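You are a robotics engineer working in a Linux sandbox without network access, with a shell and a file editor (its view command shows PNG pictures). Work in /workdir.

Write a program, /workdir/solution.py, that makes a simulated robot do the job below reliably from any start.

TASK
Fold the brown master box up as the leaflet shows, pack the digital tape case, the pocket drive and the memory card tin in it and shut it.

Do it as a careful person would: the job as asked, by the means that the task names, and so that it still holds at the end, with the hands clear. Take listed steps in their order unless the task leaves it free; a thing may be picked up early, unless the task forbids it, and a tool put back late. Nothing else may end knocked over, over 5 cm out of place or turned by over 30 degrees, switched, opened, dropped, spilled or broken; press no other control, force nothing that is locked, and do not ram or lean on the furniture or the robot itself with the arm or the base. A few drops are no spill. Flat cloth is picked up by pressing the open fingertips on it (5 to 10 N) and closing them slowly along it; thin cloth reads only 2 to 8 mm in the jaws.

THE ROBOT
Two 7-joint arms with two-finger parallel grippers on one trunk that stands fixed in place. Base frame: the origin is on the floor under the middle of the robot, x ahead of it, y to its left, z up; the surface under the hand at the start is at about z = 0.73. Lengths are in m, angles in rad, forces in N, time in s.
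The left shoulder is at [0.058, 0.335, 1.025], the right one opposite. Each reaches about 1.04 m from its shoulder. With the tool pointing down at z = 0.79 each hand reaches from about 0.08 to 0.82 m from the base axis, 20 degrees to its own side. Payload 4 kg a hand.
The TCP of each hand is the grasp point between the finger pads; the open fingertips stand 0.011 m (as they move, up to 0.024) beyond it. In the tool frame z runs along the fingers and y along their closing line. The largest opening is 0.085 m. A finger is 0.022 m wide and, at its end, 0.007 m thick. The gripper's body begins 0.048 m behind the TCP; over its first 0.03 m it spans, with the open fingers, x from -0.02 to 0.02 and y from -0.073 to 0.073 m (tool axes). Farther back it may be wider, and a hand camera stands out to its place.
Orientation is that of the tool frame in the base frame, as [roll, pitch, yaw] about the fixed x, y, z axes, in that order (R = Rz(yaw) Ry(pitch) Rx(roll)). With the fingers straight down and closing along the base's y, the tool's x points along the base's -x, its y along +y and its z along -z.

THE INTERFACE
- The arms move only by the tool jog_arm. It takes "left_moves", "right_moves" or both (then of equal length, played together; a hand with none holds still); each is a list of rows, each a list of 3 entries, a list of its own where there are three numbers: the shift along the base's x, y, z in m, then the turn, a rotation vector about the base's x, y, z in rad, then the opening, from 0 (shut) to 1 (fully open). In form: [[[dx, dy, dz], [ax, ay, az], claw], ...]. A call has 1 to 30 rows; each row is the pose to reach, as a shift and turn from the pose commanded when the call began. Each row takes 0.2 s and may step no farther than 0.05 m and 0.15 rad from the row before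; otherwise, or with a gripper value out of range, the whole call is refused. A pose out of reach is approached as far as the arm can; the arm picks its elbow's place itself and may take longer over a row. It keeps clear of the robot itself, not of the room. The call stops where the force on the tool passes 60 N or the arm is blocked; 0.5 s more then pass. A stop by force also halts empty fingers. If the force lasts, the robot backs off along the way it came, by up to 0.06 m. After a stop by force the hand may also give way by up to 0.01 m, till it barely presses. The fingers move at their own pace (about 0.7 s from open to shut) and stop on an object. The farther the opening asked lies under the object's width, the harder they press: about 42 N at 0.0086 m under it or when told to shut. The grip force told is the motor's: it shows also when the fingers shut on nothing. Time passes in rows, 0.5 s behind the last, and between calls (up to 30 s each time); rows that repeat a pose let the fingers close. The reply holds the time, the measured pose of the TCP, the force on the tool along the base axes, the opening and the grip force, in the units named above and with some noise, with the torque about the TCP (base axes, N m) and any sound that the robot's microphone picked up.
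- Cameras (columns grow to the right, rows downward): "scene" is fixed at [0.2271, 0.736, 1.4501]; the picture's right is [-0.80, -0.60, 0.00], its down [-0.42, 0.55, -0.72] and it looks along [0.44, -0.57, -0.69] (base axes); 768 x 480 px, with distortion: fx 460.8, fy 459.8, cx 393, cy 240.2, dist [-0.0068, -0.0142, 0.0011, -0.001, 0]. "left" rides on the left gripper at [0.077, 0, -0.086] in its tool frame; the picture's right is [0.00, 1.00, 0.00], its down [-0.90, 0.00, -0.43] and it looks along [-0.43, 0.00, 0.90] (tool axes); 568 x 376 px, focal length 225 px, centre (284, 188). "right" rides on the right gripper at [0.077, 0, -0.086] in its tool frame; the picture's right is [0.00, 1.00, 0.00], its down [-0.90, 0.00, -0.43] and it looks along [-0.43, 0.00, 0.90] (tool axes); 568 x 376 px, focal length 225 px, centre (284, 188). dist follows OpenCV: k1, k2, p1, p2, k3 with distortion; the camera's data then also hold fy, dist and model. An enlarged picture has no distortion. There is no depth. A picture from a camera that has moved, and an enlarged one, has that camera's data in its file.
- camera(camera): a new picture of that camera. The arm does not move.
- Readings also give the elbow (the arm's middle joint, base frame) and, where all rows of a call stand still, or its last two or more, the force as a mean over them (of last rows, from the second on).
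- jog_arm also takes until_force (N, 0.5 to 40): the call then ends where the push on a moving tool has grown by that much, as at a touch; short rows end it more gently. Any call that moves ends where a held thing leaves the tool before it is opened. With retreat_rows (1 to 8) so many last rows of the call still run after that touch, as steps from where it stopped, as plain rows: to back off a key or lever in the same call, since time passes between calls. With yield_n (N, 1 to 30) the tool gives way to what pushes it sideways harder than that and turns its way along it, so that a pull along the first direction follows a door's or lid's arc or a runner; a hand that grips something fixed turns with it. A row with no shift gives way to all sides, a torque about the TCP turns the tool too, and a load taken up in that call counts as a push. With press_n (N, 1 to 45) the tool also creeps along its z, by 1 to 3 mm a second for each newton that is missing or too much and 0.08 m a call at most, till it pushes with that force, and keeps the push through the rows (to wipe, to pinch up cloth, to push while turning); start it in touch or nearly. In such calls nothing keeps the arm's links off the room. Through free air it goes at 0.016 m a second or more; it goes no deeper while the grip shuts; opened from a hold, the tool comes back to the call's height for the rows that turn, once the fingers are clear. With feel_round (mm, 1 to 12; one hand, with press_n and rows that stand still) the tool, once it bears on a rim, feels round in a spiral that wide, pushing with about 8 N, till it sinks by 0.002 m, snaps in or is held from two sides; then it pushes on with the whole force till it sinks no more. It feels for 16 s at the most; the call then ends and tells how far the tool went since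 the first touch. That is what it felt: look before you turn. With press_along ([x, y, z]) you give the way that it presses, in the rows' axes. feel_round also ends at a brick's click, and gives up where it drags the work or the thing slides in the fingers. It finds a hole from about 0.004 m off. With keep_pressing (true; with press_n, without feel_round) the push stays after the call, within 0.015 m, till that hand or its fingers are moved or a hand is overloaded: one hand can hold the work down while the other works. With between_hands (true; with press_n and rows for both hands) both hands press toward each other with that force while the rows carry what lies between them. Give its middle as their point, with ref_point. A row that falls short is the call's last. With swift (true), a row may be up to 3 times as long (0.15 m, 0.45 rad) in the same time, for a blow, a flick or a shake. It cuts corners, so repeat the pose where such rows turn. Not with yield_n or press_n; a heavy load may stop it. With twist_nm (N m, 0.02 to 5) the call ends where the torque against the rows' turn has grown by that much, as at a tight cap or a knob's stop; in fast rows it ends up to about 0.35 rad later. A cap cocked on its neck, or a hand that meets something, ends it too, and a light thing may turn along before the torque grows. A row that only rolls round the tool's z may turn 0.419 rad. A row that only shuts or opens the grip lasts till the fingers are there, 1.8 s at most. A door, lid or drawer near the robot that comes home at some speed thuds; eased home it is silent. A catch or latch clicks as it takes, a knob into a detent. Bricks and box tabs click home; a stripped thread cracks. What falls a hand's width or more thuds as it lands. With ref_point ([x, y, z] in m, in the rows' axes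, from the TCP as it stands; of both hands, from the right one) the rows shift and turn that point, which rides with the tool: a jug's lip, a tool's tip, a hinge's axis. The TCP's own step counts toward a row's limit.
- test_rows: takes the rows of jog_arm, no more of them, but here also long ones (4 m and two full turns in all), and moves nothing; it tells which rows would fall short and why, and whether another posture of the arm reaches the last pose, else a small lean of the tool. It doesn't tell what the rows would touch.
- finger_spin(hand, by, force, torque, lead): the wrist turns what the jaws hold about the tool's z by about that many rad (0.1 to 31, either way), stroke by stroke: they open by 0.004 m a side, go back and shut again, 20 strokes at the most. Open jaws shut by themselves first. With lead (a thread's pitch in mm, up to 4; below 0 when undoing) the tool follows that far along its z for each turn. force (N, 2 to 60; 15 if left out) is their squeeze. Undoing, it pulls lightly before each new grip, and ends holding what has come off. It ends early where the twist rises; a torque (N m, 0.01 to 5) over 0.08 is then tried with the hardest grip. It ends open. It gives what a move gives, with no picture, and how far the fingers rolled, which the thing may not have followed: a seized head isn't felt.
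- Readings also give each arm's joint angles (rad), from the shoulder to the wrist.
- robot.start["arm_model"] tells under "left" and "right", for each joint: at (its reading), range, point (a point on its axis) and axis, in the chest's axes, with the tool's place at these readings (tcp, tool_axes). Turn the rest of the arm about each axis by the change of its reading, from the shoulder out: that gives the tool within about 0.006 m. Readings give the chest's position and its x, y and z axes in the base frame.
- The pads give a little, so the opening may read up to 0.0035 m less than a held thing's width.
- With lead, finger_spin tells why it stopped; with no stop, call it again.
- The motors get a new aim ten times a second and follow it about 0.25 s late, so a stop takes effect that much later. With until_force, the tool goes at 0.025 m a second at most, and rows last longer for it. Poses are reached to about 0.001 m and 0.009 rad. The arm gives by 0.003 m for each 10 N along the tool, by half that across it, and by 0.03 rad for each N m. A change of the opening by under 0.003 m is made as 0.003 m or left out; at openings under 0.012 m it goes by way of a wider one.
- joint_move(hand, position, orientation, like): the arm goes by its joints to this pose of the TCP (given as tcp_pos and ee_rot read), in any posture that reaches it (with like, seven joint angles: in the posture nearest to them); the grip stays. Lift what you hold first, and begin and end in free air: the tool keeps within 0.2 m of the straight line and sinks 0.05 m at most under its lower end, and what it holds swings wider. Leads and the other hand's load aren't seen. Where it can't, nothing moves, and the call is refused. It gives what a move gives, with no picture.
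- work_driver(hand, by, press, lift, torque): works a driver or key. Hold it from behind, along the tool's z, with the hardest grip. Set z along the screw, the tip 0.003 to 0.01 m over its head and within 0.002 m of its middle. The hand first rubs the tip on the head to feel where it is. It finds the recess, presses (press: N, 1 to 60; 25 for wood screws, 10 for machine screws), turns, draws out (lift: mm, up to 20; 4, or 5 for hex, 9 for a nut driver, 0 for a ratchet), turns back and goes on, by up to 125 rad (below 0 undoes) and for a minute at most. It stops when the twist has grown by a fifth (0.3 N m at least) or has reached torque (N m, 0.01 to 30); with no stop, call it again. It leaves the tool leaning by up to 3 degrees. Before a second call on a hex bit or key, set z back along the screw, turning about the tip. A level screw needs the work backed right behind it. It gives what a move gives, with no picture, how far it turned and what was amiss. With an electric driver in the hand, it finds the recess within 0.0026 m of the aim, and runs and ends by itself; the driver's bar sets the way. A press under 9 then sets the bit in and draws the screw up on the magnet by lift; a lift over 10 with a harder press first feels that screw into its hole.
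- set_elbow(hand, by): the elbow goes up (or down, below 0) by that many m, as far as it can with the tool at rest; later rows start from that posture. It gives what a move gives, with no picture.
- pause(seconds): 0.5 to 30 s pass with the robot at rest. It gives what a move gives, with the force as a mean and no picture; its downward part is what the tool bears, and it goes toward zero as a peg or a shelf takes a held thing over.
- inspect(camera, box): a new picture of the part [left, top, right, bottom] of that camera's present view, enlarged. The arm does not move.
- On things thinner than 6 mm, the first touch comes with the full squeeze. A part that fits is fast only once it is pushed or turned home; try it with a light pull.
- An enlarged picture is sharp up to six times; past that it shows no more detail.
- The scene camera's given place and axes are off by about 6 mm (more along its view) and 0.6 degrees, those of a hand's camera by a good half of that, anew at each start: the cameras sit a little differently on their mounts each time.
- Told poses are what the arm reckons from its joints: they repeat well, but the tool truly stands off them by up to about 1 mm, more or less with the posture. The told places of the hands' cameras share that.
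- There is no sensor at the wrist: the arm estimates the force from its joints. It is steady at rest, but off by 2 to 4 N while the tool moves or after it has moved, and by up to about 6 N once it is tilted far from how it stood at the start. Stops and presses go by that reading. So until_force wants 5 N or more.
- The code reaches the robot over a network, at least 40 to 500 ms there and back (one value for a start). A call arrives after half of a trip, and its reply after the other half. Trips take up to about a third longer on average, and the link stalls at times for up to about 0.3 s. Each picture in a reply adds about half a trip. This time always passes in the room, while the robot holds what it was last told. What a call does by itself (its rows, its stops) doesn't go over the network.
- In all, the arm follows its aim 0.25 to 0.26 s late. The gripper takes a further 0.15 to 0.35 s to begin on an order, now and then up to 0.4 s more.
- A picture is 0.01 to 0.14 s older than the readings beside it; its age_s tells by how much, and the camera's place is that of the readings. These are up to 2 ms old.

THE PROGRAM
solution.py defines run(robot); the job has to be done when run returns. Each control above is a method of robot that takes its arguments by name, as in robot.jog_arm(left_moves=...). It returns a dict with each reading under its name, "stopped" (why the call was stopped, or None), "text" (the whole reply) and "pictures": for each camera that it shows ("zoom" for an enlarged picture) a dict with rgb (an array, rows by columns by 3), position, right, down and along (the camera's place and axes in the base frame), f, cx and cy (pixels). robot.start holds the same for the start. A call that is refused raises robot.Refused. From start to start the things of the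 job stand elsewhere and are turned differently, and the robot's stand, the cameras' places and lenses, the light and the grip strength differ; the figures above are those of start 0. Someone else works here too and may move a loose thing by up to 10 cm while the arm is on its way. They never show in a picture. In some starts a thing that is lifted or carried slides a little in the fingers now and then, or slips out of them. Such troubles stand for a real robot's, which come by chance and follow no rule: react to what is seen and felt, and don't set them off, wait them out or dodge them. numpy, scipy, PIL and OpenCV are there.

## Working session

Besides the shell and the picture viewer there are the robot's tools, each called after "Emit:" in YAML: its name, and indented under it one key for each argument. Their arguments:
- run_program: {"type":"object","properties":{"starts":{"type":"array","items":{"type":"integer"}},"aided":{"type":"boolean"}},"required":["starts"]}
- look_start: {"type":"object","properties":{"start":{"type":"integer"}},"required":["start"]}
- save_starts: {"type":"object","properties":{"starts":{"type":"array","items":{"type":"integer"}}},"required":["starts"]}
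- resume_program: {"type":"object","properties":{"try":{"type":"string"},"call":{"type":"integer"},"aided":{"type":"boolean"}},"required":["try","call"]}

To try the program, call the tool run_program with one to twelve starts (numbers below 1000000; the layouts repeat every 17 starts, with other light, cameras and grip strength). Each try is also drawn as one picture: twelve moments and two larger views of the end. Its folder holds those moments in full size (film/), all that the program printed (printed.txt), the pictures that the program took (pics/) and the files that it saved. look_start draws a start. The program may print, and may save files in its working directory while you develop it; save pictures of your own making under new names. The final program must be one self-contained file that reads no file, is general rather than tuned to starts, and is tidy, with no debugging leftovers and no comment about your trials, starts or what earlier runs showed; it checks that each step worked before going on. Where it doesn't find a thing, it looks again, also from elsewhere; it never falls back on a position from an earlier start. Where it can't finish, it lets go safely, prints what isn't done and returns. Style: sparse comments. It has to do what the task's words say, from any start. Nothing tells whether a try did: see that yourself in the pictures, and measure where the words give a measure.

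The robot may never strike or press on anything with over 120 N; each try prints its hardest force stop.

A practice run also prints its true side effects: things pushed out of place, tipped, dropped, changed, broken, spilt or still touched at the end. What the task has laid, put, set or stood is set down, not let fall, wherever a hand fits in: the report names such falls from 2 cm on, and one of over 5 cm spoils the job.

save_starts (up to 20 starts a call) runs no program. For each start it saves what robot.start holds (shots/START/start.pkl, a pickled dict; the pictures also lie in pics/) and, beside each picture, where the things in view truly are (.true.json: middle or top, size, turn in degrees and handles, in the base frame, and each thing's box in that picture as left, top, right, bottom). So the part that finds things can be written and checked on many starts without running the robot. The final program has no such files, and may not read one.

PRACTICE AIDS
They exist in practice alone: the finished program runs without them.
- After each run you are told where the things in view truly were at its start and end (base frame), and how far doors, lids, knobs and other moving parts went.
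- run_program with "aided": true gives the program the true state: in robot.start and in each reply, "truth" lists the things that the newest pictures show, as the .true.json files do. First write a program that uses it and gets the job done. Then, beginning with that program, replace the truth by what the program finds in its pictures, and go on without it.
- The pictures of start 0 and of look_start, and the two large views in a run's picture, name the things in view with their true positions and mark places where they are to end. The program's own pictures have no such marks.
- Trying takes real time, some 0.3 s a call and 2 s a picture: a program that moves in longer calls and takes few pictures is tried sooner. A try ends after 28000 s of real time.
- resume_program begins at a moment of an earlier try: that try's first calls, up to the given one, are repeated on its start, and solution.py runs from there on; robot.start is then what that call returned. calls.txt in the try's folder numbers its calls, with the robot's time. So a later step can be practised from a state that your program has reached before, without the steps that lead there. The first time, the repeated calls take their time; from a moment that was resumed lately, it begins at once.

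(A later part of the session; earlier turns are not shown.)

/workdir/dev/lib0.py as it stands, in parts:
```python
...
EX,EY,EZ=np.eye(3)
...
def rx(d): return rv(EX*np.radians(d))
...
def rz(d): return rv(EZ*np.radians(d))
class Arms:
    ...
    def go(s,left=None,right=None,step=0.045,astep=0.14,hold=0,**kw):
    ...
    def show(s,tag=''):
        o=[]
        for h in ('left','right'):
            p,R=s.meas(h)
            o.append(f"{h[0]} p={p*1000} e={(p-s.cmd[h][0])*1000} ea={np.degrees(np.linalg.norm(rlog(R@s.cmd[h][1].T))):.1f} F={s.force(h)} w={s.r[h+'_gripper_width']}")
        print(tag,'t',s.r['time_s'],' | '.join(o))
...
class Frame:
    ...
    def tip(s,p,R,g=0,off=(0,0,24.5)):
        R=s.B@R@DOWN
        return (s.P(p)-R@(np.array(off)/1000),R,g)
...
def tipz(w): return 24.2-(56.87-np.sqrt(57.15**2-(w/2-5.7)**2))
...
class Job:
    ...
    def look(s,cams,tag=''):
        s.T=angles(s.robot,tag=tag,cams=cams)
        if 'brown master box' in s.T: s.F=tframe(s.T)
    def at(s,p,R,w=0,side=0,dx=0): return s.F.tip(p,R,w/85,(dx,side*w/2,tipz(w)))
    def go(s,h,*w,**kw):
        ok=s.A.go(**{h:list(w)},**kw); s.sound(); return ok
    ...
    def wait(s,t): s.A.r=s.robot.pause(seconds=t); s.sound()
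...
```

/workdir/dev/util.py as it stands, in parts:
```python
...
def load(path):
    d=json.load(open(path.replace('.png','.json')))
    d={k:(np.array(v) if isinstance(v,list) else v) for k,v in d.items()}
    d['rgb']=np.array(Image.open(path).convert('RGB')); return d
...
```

```bash
cd /workdir; cat dev/lib1.py; echo ------; cat dev/e9.py; echo -----; cat dev/e13.py; echo ------; cat dev/e14.py
```

```text
def _drag(s,c1,yaw1,pl=(0,200),pr=(0,-60),tl=0,tr=25,depth=5):
    A=s.A; F0=s.F
    def poses(F,z):
        o={}
        for h,xy,R in (('left',pl,rx(-tl)@rz(270)),('right',pr,rx(tr))):
            R=R@DOWN; o[h]=(F.P([*xy,z])-R@EZ*0.0242,R,0)
        return o
    a,b,c=poses(F0,80),poses(F0,12),poses(F0,3-depth)
    A.go(left=[a['left'],b['left']],right=[a['right'],b['right']])
    A.go(left=[c['left']],right=[c['right']],step=0.006,hold=1); A.show('press')
    w=[poses(Frame(F0.c[:2]+(np.array(c1)-F0.c[:2])*f,F0.yaw+(yaw1-F0.yaw)*f),3-depth) for f in np.linspace(0,1,7)[1:]]
    A.go(left=[q['left'] for q in w],right=[q['right'] for q in w],step=0.01,hold=1); A.show('dragged')
    F1=Frame(c1,yaw1); a,b=poses(F1,10),poses(F1,110)
    A.go(left=[a['left'],b['left']],right=[a['right'],b['right']],step=0.03)
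    s.look(['left','right'],'after drag')
Job.drag=_drag
def _hold(s,h,xy,R,n=30,lean=(0,0)):
    s.go(h,s.at([*xy,110],R),s.at([*xy,8],R),hold=1)
    d=SH[h]-s.F.P([*xy,0]); d[2]=0; d=0.3*d/np.linalg.norm(d)-EZ+s.F.B@[*lean,0]; d/=np.linalg.norm(d)
    s.go(h,(None,None,0),hold=6,press_n=n,press_along=d.tolist(),keep_pressing=True)
    print('hold',h,s.A.force(h))
Job.hold=_hold
def _sync(s,h):
    p,R=s.A.meas(h); s.A.cmd[h][:2]=p,R
Job.sync=_sync
def _unhold(s,h,up=0.1):
    s.sync(h); p,R,g=s.A.cmd[h]
    s.go(h,(p+EZ*0.04,R,g),step=0.02,hold=1); s.sync(h)
    s.go(h,(p+EZ*up,R,g))
Job.unhold=_unhold
def ang(s,k): return s.T.get(k,{}).get('now')
Job.ang=ang
def _fold(s,h,o,e,L,top,yaw,w=50,tilt=12,k=10,hold=6,back=70,name=None):
    o=np.array([*o,0.]); e=np.array([*e,0.]); A=s.A
    R=rv(np.cross(EZ,e)*np.radians(tilt))@rz(yaw); fin=np.sign((R@DOWN@EY)@e); O=(0,fin*w/2,tipz(w))
    at=lambda r,z: s.at(o+e*r+EZ*z,R,w,fin)
    s.go(h,at(L+10,70),hold=1); s.look([h],'fold')
    s.go(h,at(L+10,8),hold=1)
    s.go(h,at(L+10,-6),until_force=5); z0=s.F.loc(A,h,O)[2]+0.2
    s.go(h,at(L+3,z0),at(L-k,z0),step=0.005,hold=1); f=A.force(h)
    def arc(a):
        r=np.radians(a); kk=np.interp(a,[12,45],[k,0]); Le=np.interp(a,[45,90],[L,L-9])
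        if a<=90: return at(L*np.cos(r)+1.5*np.sin(r)*(a>45)-kk,np.interp(a,[45,90],[z0,1.5])+Le*np.sin(r))
        return at(Le*np.cos(r)+1.5*np.sin(r),1.5+Le*np.sin(r)-1.5*np.cos(r))
    s.go(h,*[arc(a) for a in list(range(3,24,3))+list(range(25,top,7))+[top]],hold=1)
    print('hook z0 %.1f'%z0,f,'end',A.force(h)); s.wait(hold); s.look([h],'bent')
    s.go(h,*[arc(a) for a in range(top-10,90,-10)],at(22,L-6),at(22,L+25))
Job.fold=_fold
def _fold(s,h,o,e,L,top,yaw,w=64,tilt=14,k=9,hold=6,over=False,d=10,a1=40,rest=18):
    o=np.array([*o,0.]); e=np.array([*e,0.]); A=s.A; t=np.radians(tilt)
    R=rv(np.cross(EZ,e)*t)@rz(yaw); fin=np.sign((R@DOWN@EY)@e); O=(0,fin*w/2,tipz(w))
    at=lambda r,z: s.at(o+e*r+EZ*z,R,w,fin)
    cs=lambda a:(np.cos(np.radians(a)),np.sin(np.radians(a)))
    s.go(h,at(L+10,70),hold=1); s.look([h],'fold')
    def arc(a,k=0):
        c,n=cs(a)
        if a<90-tilt: return at((L-k)*c+1.5*n-d*np.sin(t),1.5+(L-k)*n-1.5*c-d*np.cos(t))
        return at((L-d)*c+1.5*n,1.5+(L-d)*n-1.5*c)
    if over:
        s.go(h,at(L+8,20),at(L+8,-d),step=0.02); a0=0
    else:
        s.go(h,at(L+10,8),hold=1)
        s.go(h,at(L+10,-6),until_force=5); z0=s.F.loc(A,h,O)[2]
        s.go(h,at(L+3,z0),at(L-k,z0),step=0.005,hold=1); f=A.force(h)
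        s.go(h,*[at((L-k)*cs(a)[0],z0+(L-k*.5)*cs(a)[1]) for a in range(4,a1+1,4)],hold=8); print('hook z0 %.1f'%z0,f,'up',A.force(h)); s.look([h],'hooked')
        s.go(h,at((L+8)*cs(a1)[0],(L+8)*cs(a1)[1]-6),at(L+8,L*cs(rest)[1]-d),step=0.01); s.look([h],'rest'); a0=rest
    s.go(h,arc(a0,-2),*[arc(a,np.interp(a,[0,30,65],[7,4,0])) for a in list(range(a0,top,6))+[top]],step=0.006,hold=1)
    print('end',A.force(h)); s.wait(hold); s.look([h],'bent')
    s.go(h,*[arc(a) for a in range(top-10,90,-10)],at(22,L-6),at(22,L+25))
Job.fold=_fold
def _ear(s,sx,sy,top=143,w=4.5,lean=3,r=38,a0=-12):
    h='left'; A=s.A; sg=sx*sy; y0=90 if sg>0 else 270
    Lm=ry(sx*lean); o=np.array([sx*96.5,sy*83.5,1.5])
    def at(a,w,z=35): return s.at(o+Lm@(rz(sg*a)@[0,sy*r,0]+EZ*z),Lm@rz(y0+sg*a),w)
    cur=s.yaw; p=A.cmd[h][0]; tgt=at(a0,36,90); n=int(abs(y0-cur)/30)+1
    s.go(h,*[(p+(tgt[0]-p)*i/n,s.F.B@rz(cur+(y0-cur)*i/n)@DOWN,30/85) for i in range(1,n+1)],tgt,hold=1); s.look([h],'ear')
    s.go(h,at(a0,36)); s.go(h,at(a0,w),hold=3)
    s.go(h,*[at(a,w) for a in np.linspace(a0,top,22)[1:]],hold=1); s.wait(6); s.look([h],'bent')
    s.go(h,*[at(a,w) for a in np.linspace(top,88,9)[1:]],at(88,14),at(88,14),at(88,14),at(88,14,90)); s.yaw=y0+sg*88
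Job.ear=_ear
def _hook(s,h,o,e,L,yaw,w=64,tilt=12,k=9,a1=40,da=5,rest=15):
    o=np.array([*o,0.]); e=np.array([*e,0.]); A=s.A; t=np.radians(tilt)
    R=rv(np.cross(EZ,e)*t)@rz(yaw); fin=np.sign((R@DOWN@EY)@e); O=(0,fin*w/2,tipz(w))
    at=lambda r,z: s.at(o+e*r+EZ*z,R,w,fin)
    cs=lambda a:(np.cos(np.radians(a)),np.sin(np.radians(a)))
    s.go(h,at(L+10,70),hold=1); s.look([h],'hook')
    s.go(h,at(L+8,8),hold=1)
    s.go(h,at(L+8,-6),until_force=5); z0=s.F.loc(A,h,O)[2]
    s.go(h,at(L+3,z0),at(L-k,z0),step=0.005,hold=1); f=A.force(h)
    s.go(h,*[at((L-k)*cs(a)[0],z0+(L-k)*cs(a)[1]) for a in np.arange(da,a1+.1,da)],hold=4); print('hook z0 %.1f'%z0,f,'up',A.force(h)); s.look([h],'hooked')
    s.go(h,*[at((L-k/2)*cs(a)[0],z0+(L-k/2)*cs(a)[1]) for a in np.linspace(a1,rest,4)],at(L+10,L*cs(rest)[1]),step=0.02); s.look([h],'rest')
Job.hook=_hook
def _roll(s):
    h='right'; A=s.A
    def at(y,z,t,w): return s.at([0,y,z],rx(t),w,1)
    def lift(a):
        t=np.interp(a,[17,90],[35,15]); u=np.array([-np.sin(np.radians(t)),np.cos(np.radians(t))]); n=np.array([u[1],-u[0]])
        T=np.array([-86.5-109*np.cos(np.radians(a)),1.5+109*np.sin(np.radians(a))])-16*u-11*n
        return at(*T,t,0)
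    s.go(h,at(-215,50,20,0),at(-215,30,35,0),hold=3); s.go(h,at(-212,5,35,0),at(-197,5,35,0),step=0.01)
    s.go(h,*[lift(a) for a in range(15,91,5)],hold=1); print(A.force(h)); s.look([h,'left'],'up')
    s.go(h,at(-73,87,15,25),at(-53,79,14,52),at(-46,68,13,52),at(-44,58,12,52),step=0.005,hold=1); print(A.force(h)); s.look([h,'left'],'90')
    s.go(h,at(-45,48,10,45),at(-49,39,8,39.5),at(-55,31,6,33),at(-61.2,26,4,27),step=0.004,hold=1); print(A.force(h)); s.look([h,'left'],'150')
    s.go(h,at(-72.4,21.3,0,16),step=0.003,hold=2); print(A.force(h)); s.look([h,'left'],'170')
    s.go(h,at(-80,21,0,7),step=0.003,hold=5); print(A.force(h),A.r['right_gripper_width']); s.look([h,'left'],'180')
    s.wait(3)
    s.go(h,at(-68,21,0,30),step=0.004,hold=3); s.go(h,at(-68,100,0,30)); s.look([h,'left'],'free')
Job.roll=_roll
def _hook(s,h,o,e,L,yaw,w=64,tilt=10,k=11,a1=48,da=6):
    o=np.array([*o,0.]); e=np.array([*e,0.]); A=s.A; t=np.radians(tilt)
    R=rv(np.cross(EZ,e)*t)@rz(yaw); fin=np.sign((R@DOWN@EY)@e); O=(0,fin*w/2,tipz(w))
    at=lambda r,z: s.at(o+e*r+EZ*z,R,w,fin)
    cs=lambda a:(np.cos(np.radians(a)),np.sin(np.radians(a)))
    s.go(h,at(L+10,70),hold=1); s.look([h],'hook')
    s.go(h,at(L+8,8),hold=1)
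    s.go(h,at(L+8,-6),until_force=5); z0=s.F.loc(A,h,O)[2]
    s.go(h,at(L+3,z0),at(L-k,z0),step=0.005); f=A.force(h)
    s.go(h,*[at((L-k)*cs(a)[0],z0+(L-k)*cs(a)[1]) for a in list(np.arange(da,a1+.1,da))+[a1,a1]],at(L*cs(a1)[0]+8,L*cs(a1)[1]-4),at(L+10,25)); print('hook z0 %.1f'%z0,f); s.look([h],'rest')
Job.hook=_hook
def _fold(s,h,o,e,L,top,yaw,w=68,tilt=6,k1=9,k=9,hold=6,over=False,name=None):
    o=np.array([*o,0.]); e=np.array([*e,0.]); A=s.A; t=np.radians(tilt)
    R=rv(np.cross(EZ,e)*t)@rz(yaw); fin=np.sign((R@DOWN@EY)@e); O=(0,fin*w/2,tipz(w))
    at=lambda r,z: s.at(o+e*r+EZ*z,R,w,fin)
    cs=lambda a:(np.cos(np.radians(a)),np.sin(np.radians(a)))
    s.go(h,at(L+10,70),hold=1); s.look([h],'fold')
    s.go(h,at(L+8,8),hold=1)
    s.go(h,at(L+8,-4),until_force=5); z0=s.F.loc(A,h,O)[2]
    def arc(a,k):
        c,n=cs(a); f=np.interp(a,[45,90],[0,1])
        return at((L-k)*c+1.5*n*f,z0*(1-f)+f*(1.5-1.5*c)+(L-k)*n)
    if z0>-3:
        s.go(h,at(L+3,z0),at(L-k1,z0-0.5),step=0.005); f=A.force(h)
        s.go(h,*[arc(a,k1) for a in range(4,41,4)]); print('hook z0 %.1f'%z0,f,A.force(h))
        s.go(h,at(L+2,26),at(L+8,15),at(L+8,z0+2),at(L+8,z0+0.2),step=0.02); s.look([h],'rest')
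    s.go(h,at(L+3,z0),at(L-k,z0),step=0.005)
    s.go(h,*[arc(a,k) for a in list(range(5,top,6))+[top]],hold=1)
    print('end',A.force(h)); s.wait(hold); s.look([h],'bent')
    if top>100: s.go(h,*[arc(a,k) for a in range(top-10,90,-10)],at(22,L-6),at(22,L+25))
    else: s.go(h,at(L,L*0.6),at(L+12,L*0.5),at(L+12,70),step=0.02)
Job.fold=_fold
------
def run(robot):
    J=Job(robot); A=J.A; s=J
    J.go('left',J.at([-100,200,200],np.eye(3),0))
    J.spin('left',rz(270),[90,180])
    J.drag((0.50,0.19),0)
    J.hold('right',(0,-45),rx(28)); J.wait(0.5)
    J.fold('left',(-96.5,25),(-1,0),52.5,134,270,over=True)
    J.fold('left',(96.5,25),(1,0),52.5,134,270)
    J.wait(0.5)
    J.ear(1,1); J.ear(-1,1)
    J.unhold('right'); J.hold('right',(0,-175),rx(35),15)
    J.ear(-1,-1); J.ear(1,-1)
    J.unhold('right')
    J.go('left',J.at([0,100,180],rz(270),85))
    J.look(['left','scene'],'end'); J.wait(0.5)
-----
def run(robot):
    J=Job(robot); A=J.A; s=J; J.yaw=270
    J.fold('left',(96.5,25),(1,0),52.5,151,270)
    J.fold('left',(-96.5,25),(-1,0),52.5,151,270)
    J.unhold('right'); J.look(['left']); J.hold('right',(50,-178),rx(35),12)
    J.ear(1,-1); J.ear(1,1); J.ear(-1,1); J.ear(-1,-1)
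    J.unhold('right')
    J.go('left',J.at([0,100,180],rz(180),0)); J.look(['left']); J.wait(0.5)
    J.hold('left',(-15,-125),rx(-30)@rz(180),30,lean=(0,-0.2))
    J.fold('right',(53,-144),(0,-1),57.5,65,0,w=56,hold=1)
    J.go('right',J.at([30,-230,70],rx(20),0))
    J.unhold('left'); J.look(['left'])
    J.hold('left',(0,55),rx(-30)@rz(180),25); J.look(['right']); J.wait(0.5)
    J.roll()
    J.unhold('left')
    J.look(['left','right','scene'],'end'); J.wait(0.5)
------
def run(robot):
    J=Job(robot); A=J.A; s=J; h='right'
    def at(y,z,t,w,x=0): return s.at([x,y,z],rx(t),w,1)
    A.cmd[h][2]=7/85
    s.go(h,(None,None,10/85),hold=3)
    s.go(h,at(-78.2,14,0,10,25),step=0.01,hold=1); s.go(h,at(-79.7,14,0,7,25),hold=4); s.look([h],'right set'); print(A.force(h))
    J.unhold('left'); s.look(['left'],'unheld')
    R=ry(-15)@rx(-25)@rz(270)
    s.go('left',s.at([-50,40,100],rx(-25)@rz(225)),s.at([-60,-70,95],R),s.at([-60,-82,68],R),hold=1); s.look(['left'],'over')
    for z in (60,56,52,48,44):
        s.go('left',s.at([-60,-82,z],R),step=0.003,hold=1); print(z,A.force('left'),A.force(h),A.r['right_gripper_width'],s.F.loc(A,'left')); s.look([h,'left'])
    s.wait(3)
    s.go(h,at(-68,24,0,30,25),step=0.004,hold=3); s.go(h,at(-68,100,0,30,25)); s.look([h,'left'],'right free')
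    s.go('left',s.at([-60,-70,95],R),s.at([-60,40,150],R))
    J.look(['left','right','scene'],'end'); J.wait(0.5)
```

```bash
cd /workdir; cat dev/util.py; cat dev/mont.py; tail -5 runs/032_start1/calls.txt | cut -c1-200
```

```text
import numpy as np, cv2, json
from PIL import Image
def load(path):
    d=json.load(open(path.replace('.png','.json')))
    d={k:(np.array(v) if isinstance(v,list) else v) for k,v in d.items()}
    d['rgb']=np.array(Image.open(path).convert('RGB')); return d
def project(pic,P):
    d=np.asarray(P)-pic['position']
    z=d@pic['along']; x=d@pic['right']/z; y=d@pic['down']/z
    if 'dist' in pic:
        k1,k2,p1,p2,k3=pic['dist']; r2=x*x+y*y; k=1+k1*r2+k2*r2**2+k3*r2**3
        x,y=x*k+2*p1*x*y+p2*(r2+2*x*x), y*k+p1*(r2+2*y*y)+2*p2*x*y
    return np.stack([pic['cx']+pic['f']*x,pic['cy']+pic.get('fy',pic['f'])*y],-1)
def rect(pic,c,yaw,xr,yr,res,z):
    a=np.radians(yaw)
    Y,X=np.meshgrid(np.arange(yr[0],yr[1],res),np.arange(xr[0],xr[1],res))
    P=np.stack([c[0]+X*np.cos(a)-Y*np.sin(a),c[1]+X*np.sin(a)+Y*np.cos(a),X*0+z],-1)
    uv=project(pic,P).astype(np.float32)-0.5
    return cv2.remap(pic['rgb'],uv[...,0],uv[...,1],cv2.INTER_CUBIC)
import sys,glob
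from PIL import Image
import numpy as np
run=sorted(glob.glob('runs/*'))[-1] if sys.argv[1]=='-' else glob.glob(f'runs/{sys.argv[1]}*')[0]
fs=sorted(glob.glob(f'{run}/{sys.argv[2]}'))
if len(sys.argv)>4: fs=eval('fs'+sys.argv[4]) if sys.argv[4].count(':') else [fs[i] for i in eval(sys.argv[4])]
n=int(sys.argv[3]); ims=[Image.open(f).convert('RGB') for f in fs]
W=min(1700//n,ims[0].size[0]); H=int(W*ims[0].size[1]/ims[0].size[0])
m=Image.new('RGB',(W*n,H*((len(ims)+n-1)//n)))
for j,im in enumerate(ims): m.paste(Image.fromarray((255*(np.array(im.resize((W,H),Image.LANCZOS))/255.)**0.75).astype(np.uint8)),((j%n)*W,(j//n)*H))
m.save('v/r.png'); print([f.split('/')[-1] for f in fs])
153 276.0 s jog_arm
154 276.2 s camera
155 276.5 s camera
156 276.8 s camera
157 278.1 s pause
```

View /workdir/v/leaf.png

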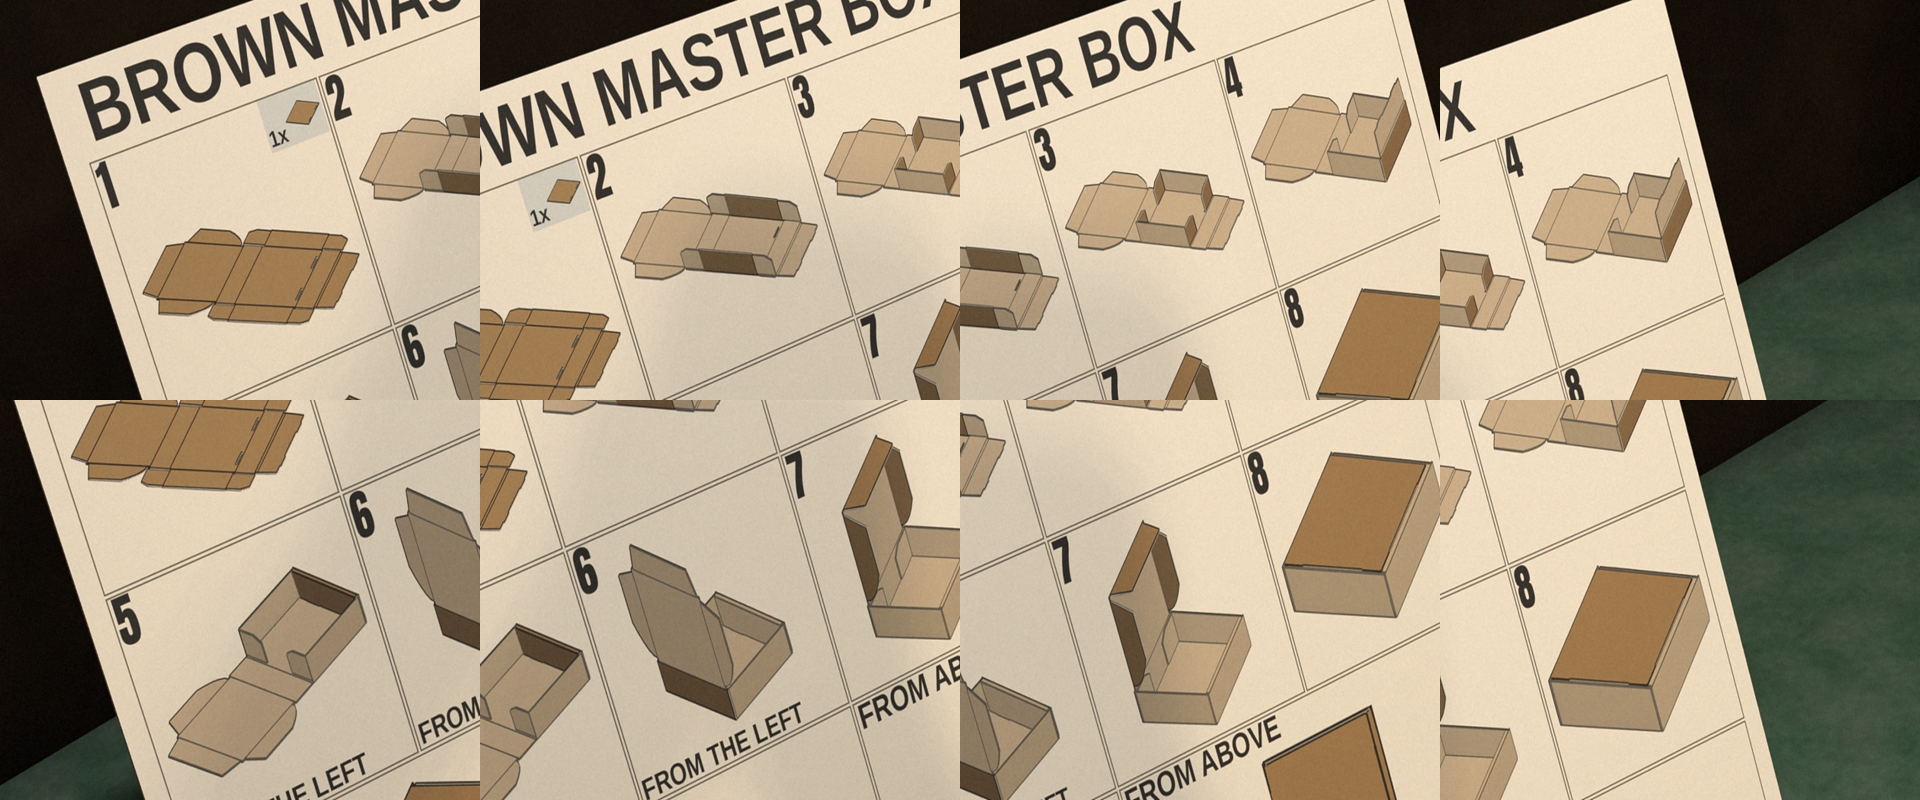

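View /workdir/runs/032_start1/film.png

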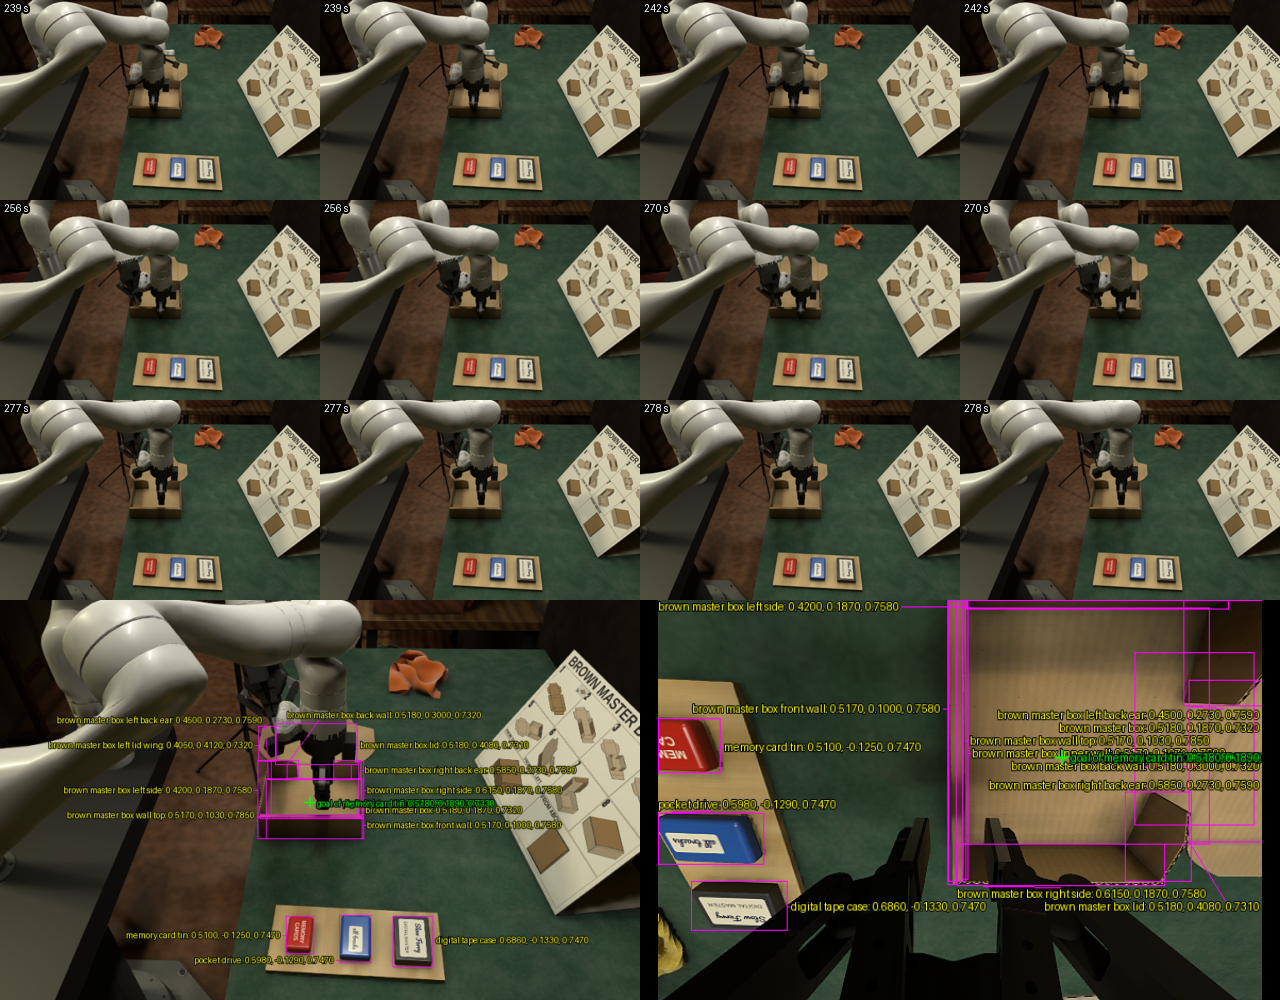

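View /workdir/v/lay.png

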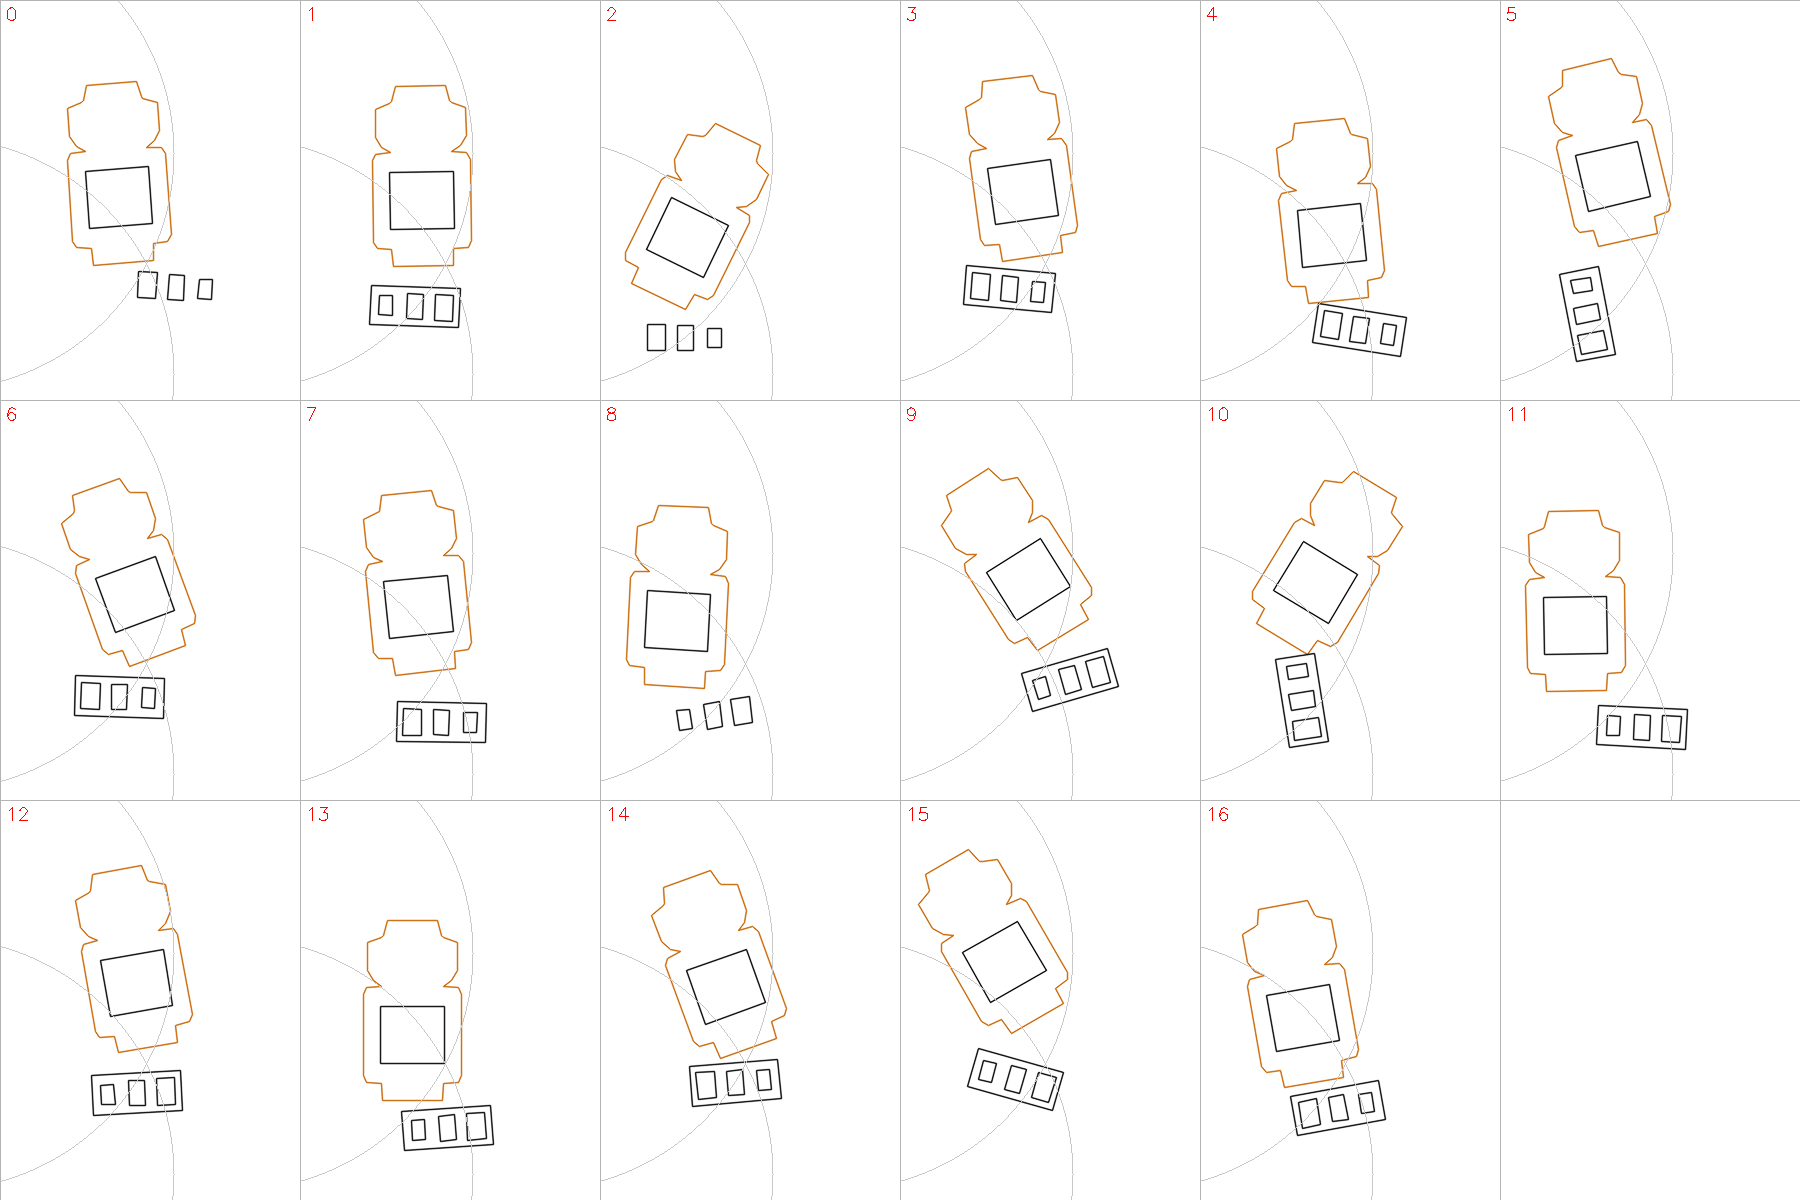

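```bash
cd /workdir
cat > dev/e15.py <<'E'
def run(robot):
    J=Job(robot); A=J.A; s=J; h='left'
    A.cmd['right'][2]=0
    s.go('right',s.at([0,-260,200],rx(20),0))
    s.go(h,s.at([0,0,170],rz(225),0),s.at([0,-83.3,90],rz(180),30),hold=1); s.look([h],'over')
    o=np.array([0,86.5,1.5])
    def at(a,w,z=27,dz=0):
        R=rx(-a); return s.F.tip(o+R@(np.array([0,-83.3,z])-o)+EZ*dz,R@rz(180),w/85,(0,0,tipz(9)))
    s.go(h,at(0,30)); s.go(h,at(0,4),hold=3); print(A.r['left_gripper_width'],A.r['left_grasp_force'])
    for a0,a1 in ((0,30),(30,60),(60,87)):
        s.go(h,*[at(a,4,dz=-1.5) for a in np.linspace(a0,a1,8)[1:]],hold=1); A.show(); print(A.r['left_joint angles']); s.look([h,'scene'],str(a1))
    s.wait(6)
    s.go(h,*[at(a,4) for a in np.linspace(87,52,8)[1:]],hold=1); s.look([h,'scene'],'rest')
    s.go(h,at(52,40),hold=3); s.look([h,'scene'],'open'); s.wait(1); s.look([h,'scene'],'open')
    s.go(h,at(52,40,90),hold=1); s.wait(2); s.look([h,'scene'],'free')
    s.wait(0.5)
E
sed -i "s/        if 'brown master box' in s.T: s.F=tframe(s.T)/        if 'brown master box' in s.T and abs(s.T['brown master box'].get('tilt') or 0)<4: s.F=tframe(s.T)/" dev/lib0.py
cat dev/lib0.py dev/lib1.py dev/e15.py > solution.py; python - <<'E'
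import json,glob
d=json.load(open('shots/1/pics/'+sorted(__import__('os').listdir('shots/1/pics'))[0].split('.')[0]+'.true.json')) if 0 else None
f=glob.glob('shots/1/**/*scene*.true.json',recursive=True)[0]
d=json.load(open(f)); d=d if isinstance(d,list) else d.get('things',d)
for t in d:
    if t['name'] in('brown master box','brown master box lid'): print(t)
E
```

```text
{'name': 'brown master box', 'centre': [0.62, 0.192, 0.731], 'size': [0.193, 0.173, 0.003], 'yaw': 1.0, 'tilt': 0, 'foot_top_z': [0.73, 0.733], 'box': [377, 214, 499, 284]}
{'name': 'brown master box lid', 'centre': [0.616, 0.413, 0.731], 'moves': 'turns', 'axis': [1.0, 0.02, 0.0], 'pivot': [0.618, 0.331, 0.731], 'now': 0.0, 'shut_open': [90.0, 0.0], 'box': [382, 146, 481, 196]}
```

Emit:
resume_program:
  try: "032_start1"
  call: 157
  aided: true

```text
start 1: the program ran to its end; ended at 319 s after 32 calls; force stops 0; side effects: none; picture: runs/033_start1/film.png
truly, at the start (base frame, m): brown master box middle [0.62, 0.192, 0.731], turned 1.0 degrees; digital tape case middle [0.686, -0.133, 0.747], turned -92.0 degrees; brown master box inside top [0.62, 0.193, 0.733], turned 1.0 degrees; pocket drive middle [0.598, -0.129, 0.747], turned -92.0 degrees; memory card tin middle [0.51, -0.125, 0.747], turned -92.0 degrees; brown master box left side middle [0.497, 0.189, 0.731], turned to 0.0 degrees (shut 90.0, open 0.0); brown master box left back ear middle [0.495, 0.302, 0.731], turned to 0.0 degrees (shut 90.0, open 0.0); brown master box left front ear middle [0.499, 0.077, 0.731], turned to -0.0 degrees (shut 90.0, open 0.0); brown master box back wall middle [0.618, 0.305, 0.731], turned to -0.0 degrees (shut 90.0, open 0.0); brown master box front wall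 middle [0.622, 0.078, 0.731], turned to -0.0 degrees (shut 90.0, open 0.0); masters board middle [0.598, -0.129, 0.734], turned -92.0 degrees; brown master box wall top middle [0.623, 0.049, 0.731], turned to -0.0 degrees (shut 90.0, open 0.0); brown master box left lid wing middle [0.504, 0.414, 0.731], turned to 0.0 degrees (shut 90.0, open 0.0); brown master box inner wall middle [0.623, 0.019, 0.731], turned to -0.0 degrees (shut 90.0, open 0.0); brown master box right side middle [0.743, 0.194, 0.731], turned to 0.0 degrees (shut 90.0, open 0.0); brown master box lid middle [0.616, 0.413, 0.731], turned to 0.0 degrees (shut 90.0, open 0.0)
truly, at the end (base frame, m): brown master box middle [0.518, 0.201, 0.78], turned 0.0 degrees; digital tape case middle [0.686, -0.133, 0.747], turned -92.0 degrees; brown master box inside top [0.518, 0.204, 0.78], turned 0.0 degrees; pocket drive middle [0.598, -0.129, 0.747], turned -92.0 degrees; memory card tin middle [0.51, -0.125, 0.747], turned -92.0 degrees; brown master box wall top middle [0.517, 0.162, 0.871], turned to 81.1 degrees (shut 90.0, open 0.0); brown master box inner wall middle [0.517, 0.151, 0.848], turned to 98.0 degrees (shut 90.0, open 0.0); brown master box front wall middle [0.517, 0.145, 0.851], turned to 89.5 degrees (shut 90.0, open 0.0); brown master box right front ear middle [0.585, 0.147, 0.849], turned to 89.6 degrees (shut 90.0, open 0.0); brown master box right side middle [0.615, 0.216, 0.802], turned to 89.0 degrees (shut 90.0, open 0.0); brown master box left side middle [0.421, 0.217, 0.802], turned to 89.0 degrees (shut 90.0, open 0.0); brown master box right back ear middle [0.586, 0.287, 0.754], turned to 84.3 degrees (shut 90.0, open 0.0); brown master box left back ear middle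 [0.45, 0.288, 0.754], turned to 84.3 degrees (shut 90.0, open 0.0); brown master box back wall middle [0.518, 0.3, 0.732], turned to 34.6 degrees (shut 90.0, open 0.0); masters board middle [0.598, -0.129, 0.734], turned -92.0 degrees; brown master box lid middle [0.519, 0.408, 0.732], turned to -0.6 degrees (shut 90.0, open 0.0)
truly, parts that move: brown master box left side turns from 90 (shut) to 0 (open) degrees: 0 at the start, 0 to 89 on the way, 89 at the end; brown master box left back ear turns from 90 (shut) to 0 (open) degrees: 0 at the start, 0 to 89.3 on the way, 84.3 at the end; brown master box left front ear turns from 90 (shut) to 0 (open) degrees: -0 at the start, -0 to 89.6 on the way, 89.6 at the end; brown master box back wall turns from 90 (shut) to 0 (open) degrees: -0 at the start, -1.3 to 85.6 on the way, 34.6 at the end; brown master box front wall turns from 90 (shut) to 0 (open) degrees: -0 at the start, -0 to 90.5 on the way, 89.5 at the end; brown master box wall top turns from 90 (shut) to 0 (open) degrees: -0 at the start, -0 to 83.9 on the way, 81.1 at the end; brown master box left lid wing turns from 90 (shut) to 0 (open) degrees: 0 at the start, 0 to 0 on the way, 0 at the end; brown master box inner wall turns from 90 (shut) to 0 (open) degrees: -0 at the start, -0 to 122 on the way, 98 at the end
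start [0.518, 0.187] 0.0  FW=90 IW=95 LBE=84 LFE=90 LS=89 RBE=84 RFE=90 RS=89 WT=84
over [0.518, 0.187] 0.0  FW=90 IW=95 LBE=84 LS=89 RBE=84 RS=89 WT=84
0.0096 30.3
 t 290.8 l p=[518.8 150.8 859.1] e=[ 1.3 -0.4  0.9] ea=1.1 F=[1.6 0.2 4.4] w=0.0096 | r p=[517.6 -80.6 952.6] e=[ 0.7  0.9 -0.1] ea=0.2 F=[ 0.8 -0.7 -0.2] w=0.0
[-0.354, 0.745, -0.653, 1.759, -0.122, 0.674, -0.045]
30 [0.518, 0.201] 0.0 27 BW=21 FW=90 IW=97 LBE=84 LS=89 L=6 RBE=84 RFE=90 RS=89 WT=84
 t 293.8 l p=[518.6 230.6 903. ] e=[ 0.9 -1.1  1. ] ea=0.5 F=[ 2.3 -0.4  5. ] w=0.0096 | r p=[517.6 -80.7 952.6] e=[ 0.7  0.8 -0.1] ea=0.2 F=[ 0.7 -0.7 -0.3] w=0.0
[-0.885, 1.065, -0.944, 1.689, -0.284, 0.916, 0.389]
60 [0.518, 0.232] 0.0 58 BW=57 FW=90 IW=97 LBE=87 LS=89 L=1 RBE=87 RFE=90 RS=89 WT=83
 t 296.8 l p=[518.8 314.  904.2] e=[ 0.9 -0.3  2. ] ea=0.3 F=[3.9 0.2 9.2] w=0.0096 | r p=[517.5 -80.7 952.7] e=[ 0.6  0.8 -0. ] ea=0.2 F=[ 0.6 -0.8 -0.5] w=0.0
[-1.056, 1.456, -0.997, 1.424, -0.318, 1.316, 0.548]
87 [0.518, 0.27] -1.0 86 BW=86 FW=90 IW=98 LBE=89 LS=89 RBE=89 RFE=90 RS=89 WT=83
rest [0.518, 0.22] 0.0 52 BW=52 FW=90 IW=98 LBE=86 LS=89 RBE=86 RFE=90 RS=89 WT=83
open [0.518, 0.201] 0.0 34 BW=35 FW=90 IW=98 LBE=84 LS=89 RBE=84 RFE=90 RS=89 WT=81
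open [0.518, 0.201] 0.0 34 BW=35 FW=90 IW=98 LBE=84 LS=89 RBE=84 RFE=90 RS=89 WT=81
free [0.518, 0.201] 0.0 34 BW=35 FW=90 IW=98 LBE=84 LS=89 RBE=84 RFE=90 RS=89 WT=81
```

```bash
cd /workdir; tail -3 runs/033_start1/calls.txt; python dev/mont.py 033 'pics/*.png' 4 '[-12:]'
```

```text
187 316.8 s camera
188 317.2 s camera
189 318.5 s pause
['205_left.png', '206_scene.png', '208_left.png', '209_scene.png', '212_left.png', '213_scene.png', '215_left.png', '216_scene.png', '218_left.png', '219_scene.png', '222_left.png', '223_scene.png']
```

View /workdir/v/r.png

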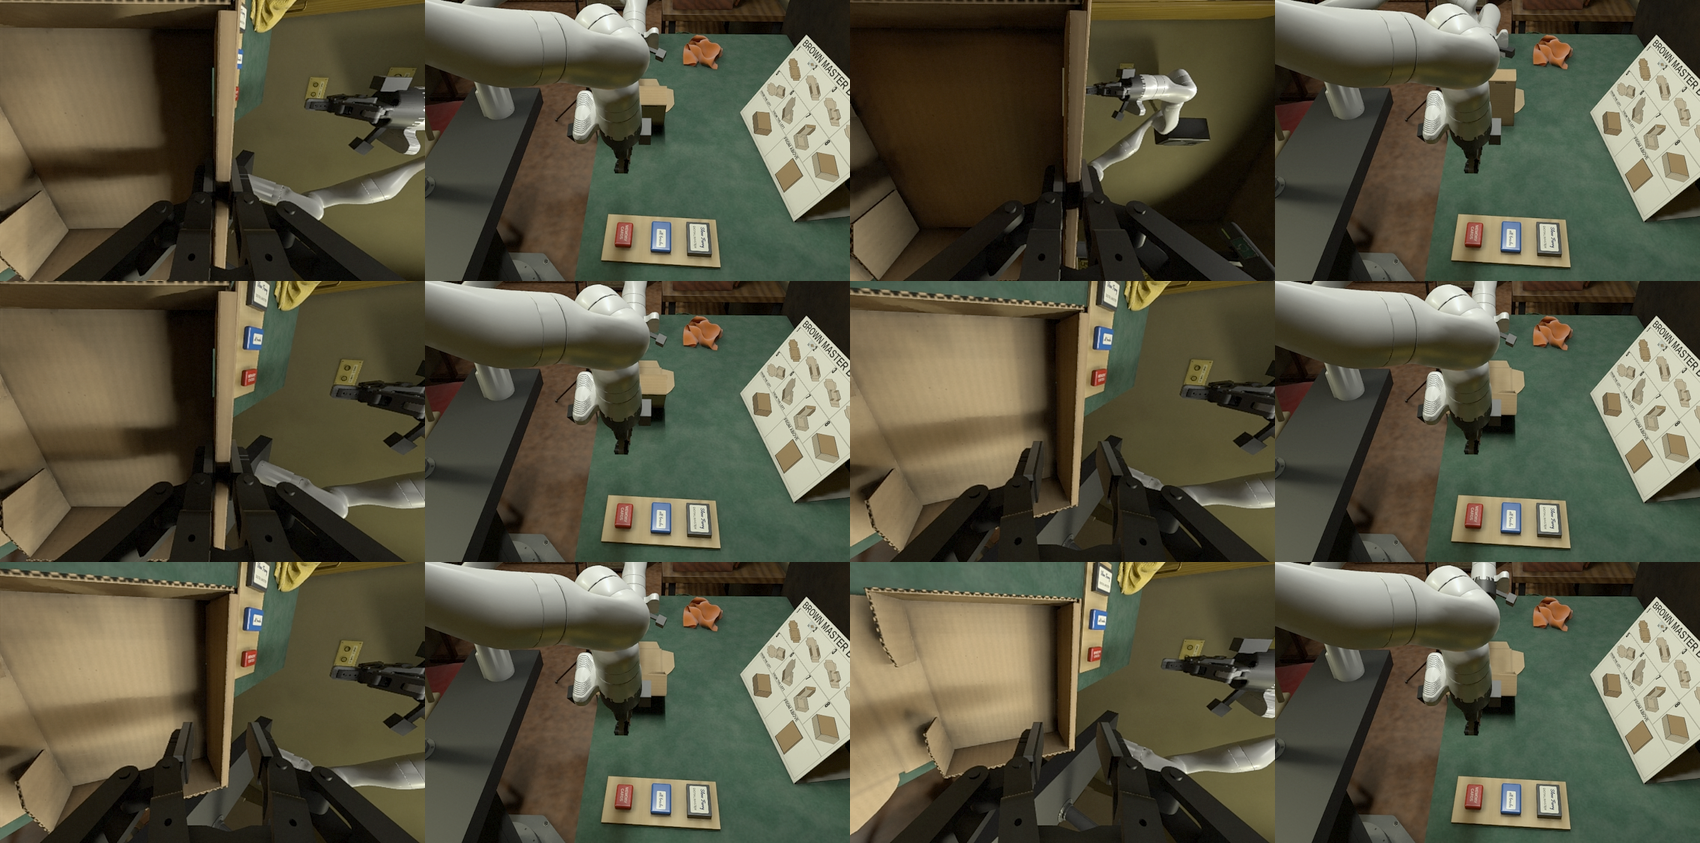

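```bash
cd /workdir; python - <<'E'
import json,glob,numpy as np,collections
acc=collections.defaultdict(list)
for s in range(17):
    T={}
    for f in glob.glob(f'shots/{s}/**/*.true.json',recursive=True):
        d=json.load(open(f)); d=d if isinstance(d,list) else d.get('things',d)
        for t in d: T[t['name']]=t
    b=T['brown master box']; a=np.radians(b['yaw']); R=np.array([[np.cos(a),np.sin(a)],[-np.sin(a),np.cos(a)]])
    for k,t in T.items():
        if 'pivot' in t: acc[k].append(R@(np.array(t['pivot'][:2])-b['centre'][:2])*1000)
for k,v in acc.items(): print(k,len(v),np.mean(v,0).round(1))
E
```

```text
brown master box left side 17 [-96.5   0.1]
brown master box left back ear 17 [-123.8   83.4]
brown master box back wall 17 [ 0.2 86.4]
brown master box left lid wing 14 [-91.8 221.3]
brown master box left front ear 15 [-123.8  -83. ]
brown master box lid 14 [  0.2 139.5]
brown master box front wall 15 [ -0.  -86.8]
brown master box wall top 15 [  -0.3 -139.9]
brown master box right side 11 [96.5 -0.4]
brown master box right back ear 10 [123.8  82.8]
brown master box inner wall 12 [  -0.4 -146.5]
brown master box right front ear 5 [123.  -83.5]
brown master box lid flap 4 [ -1.2 302.8]
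brown master box right lid wing 3 [ 92.  221.5]
```

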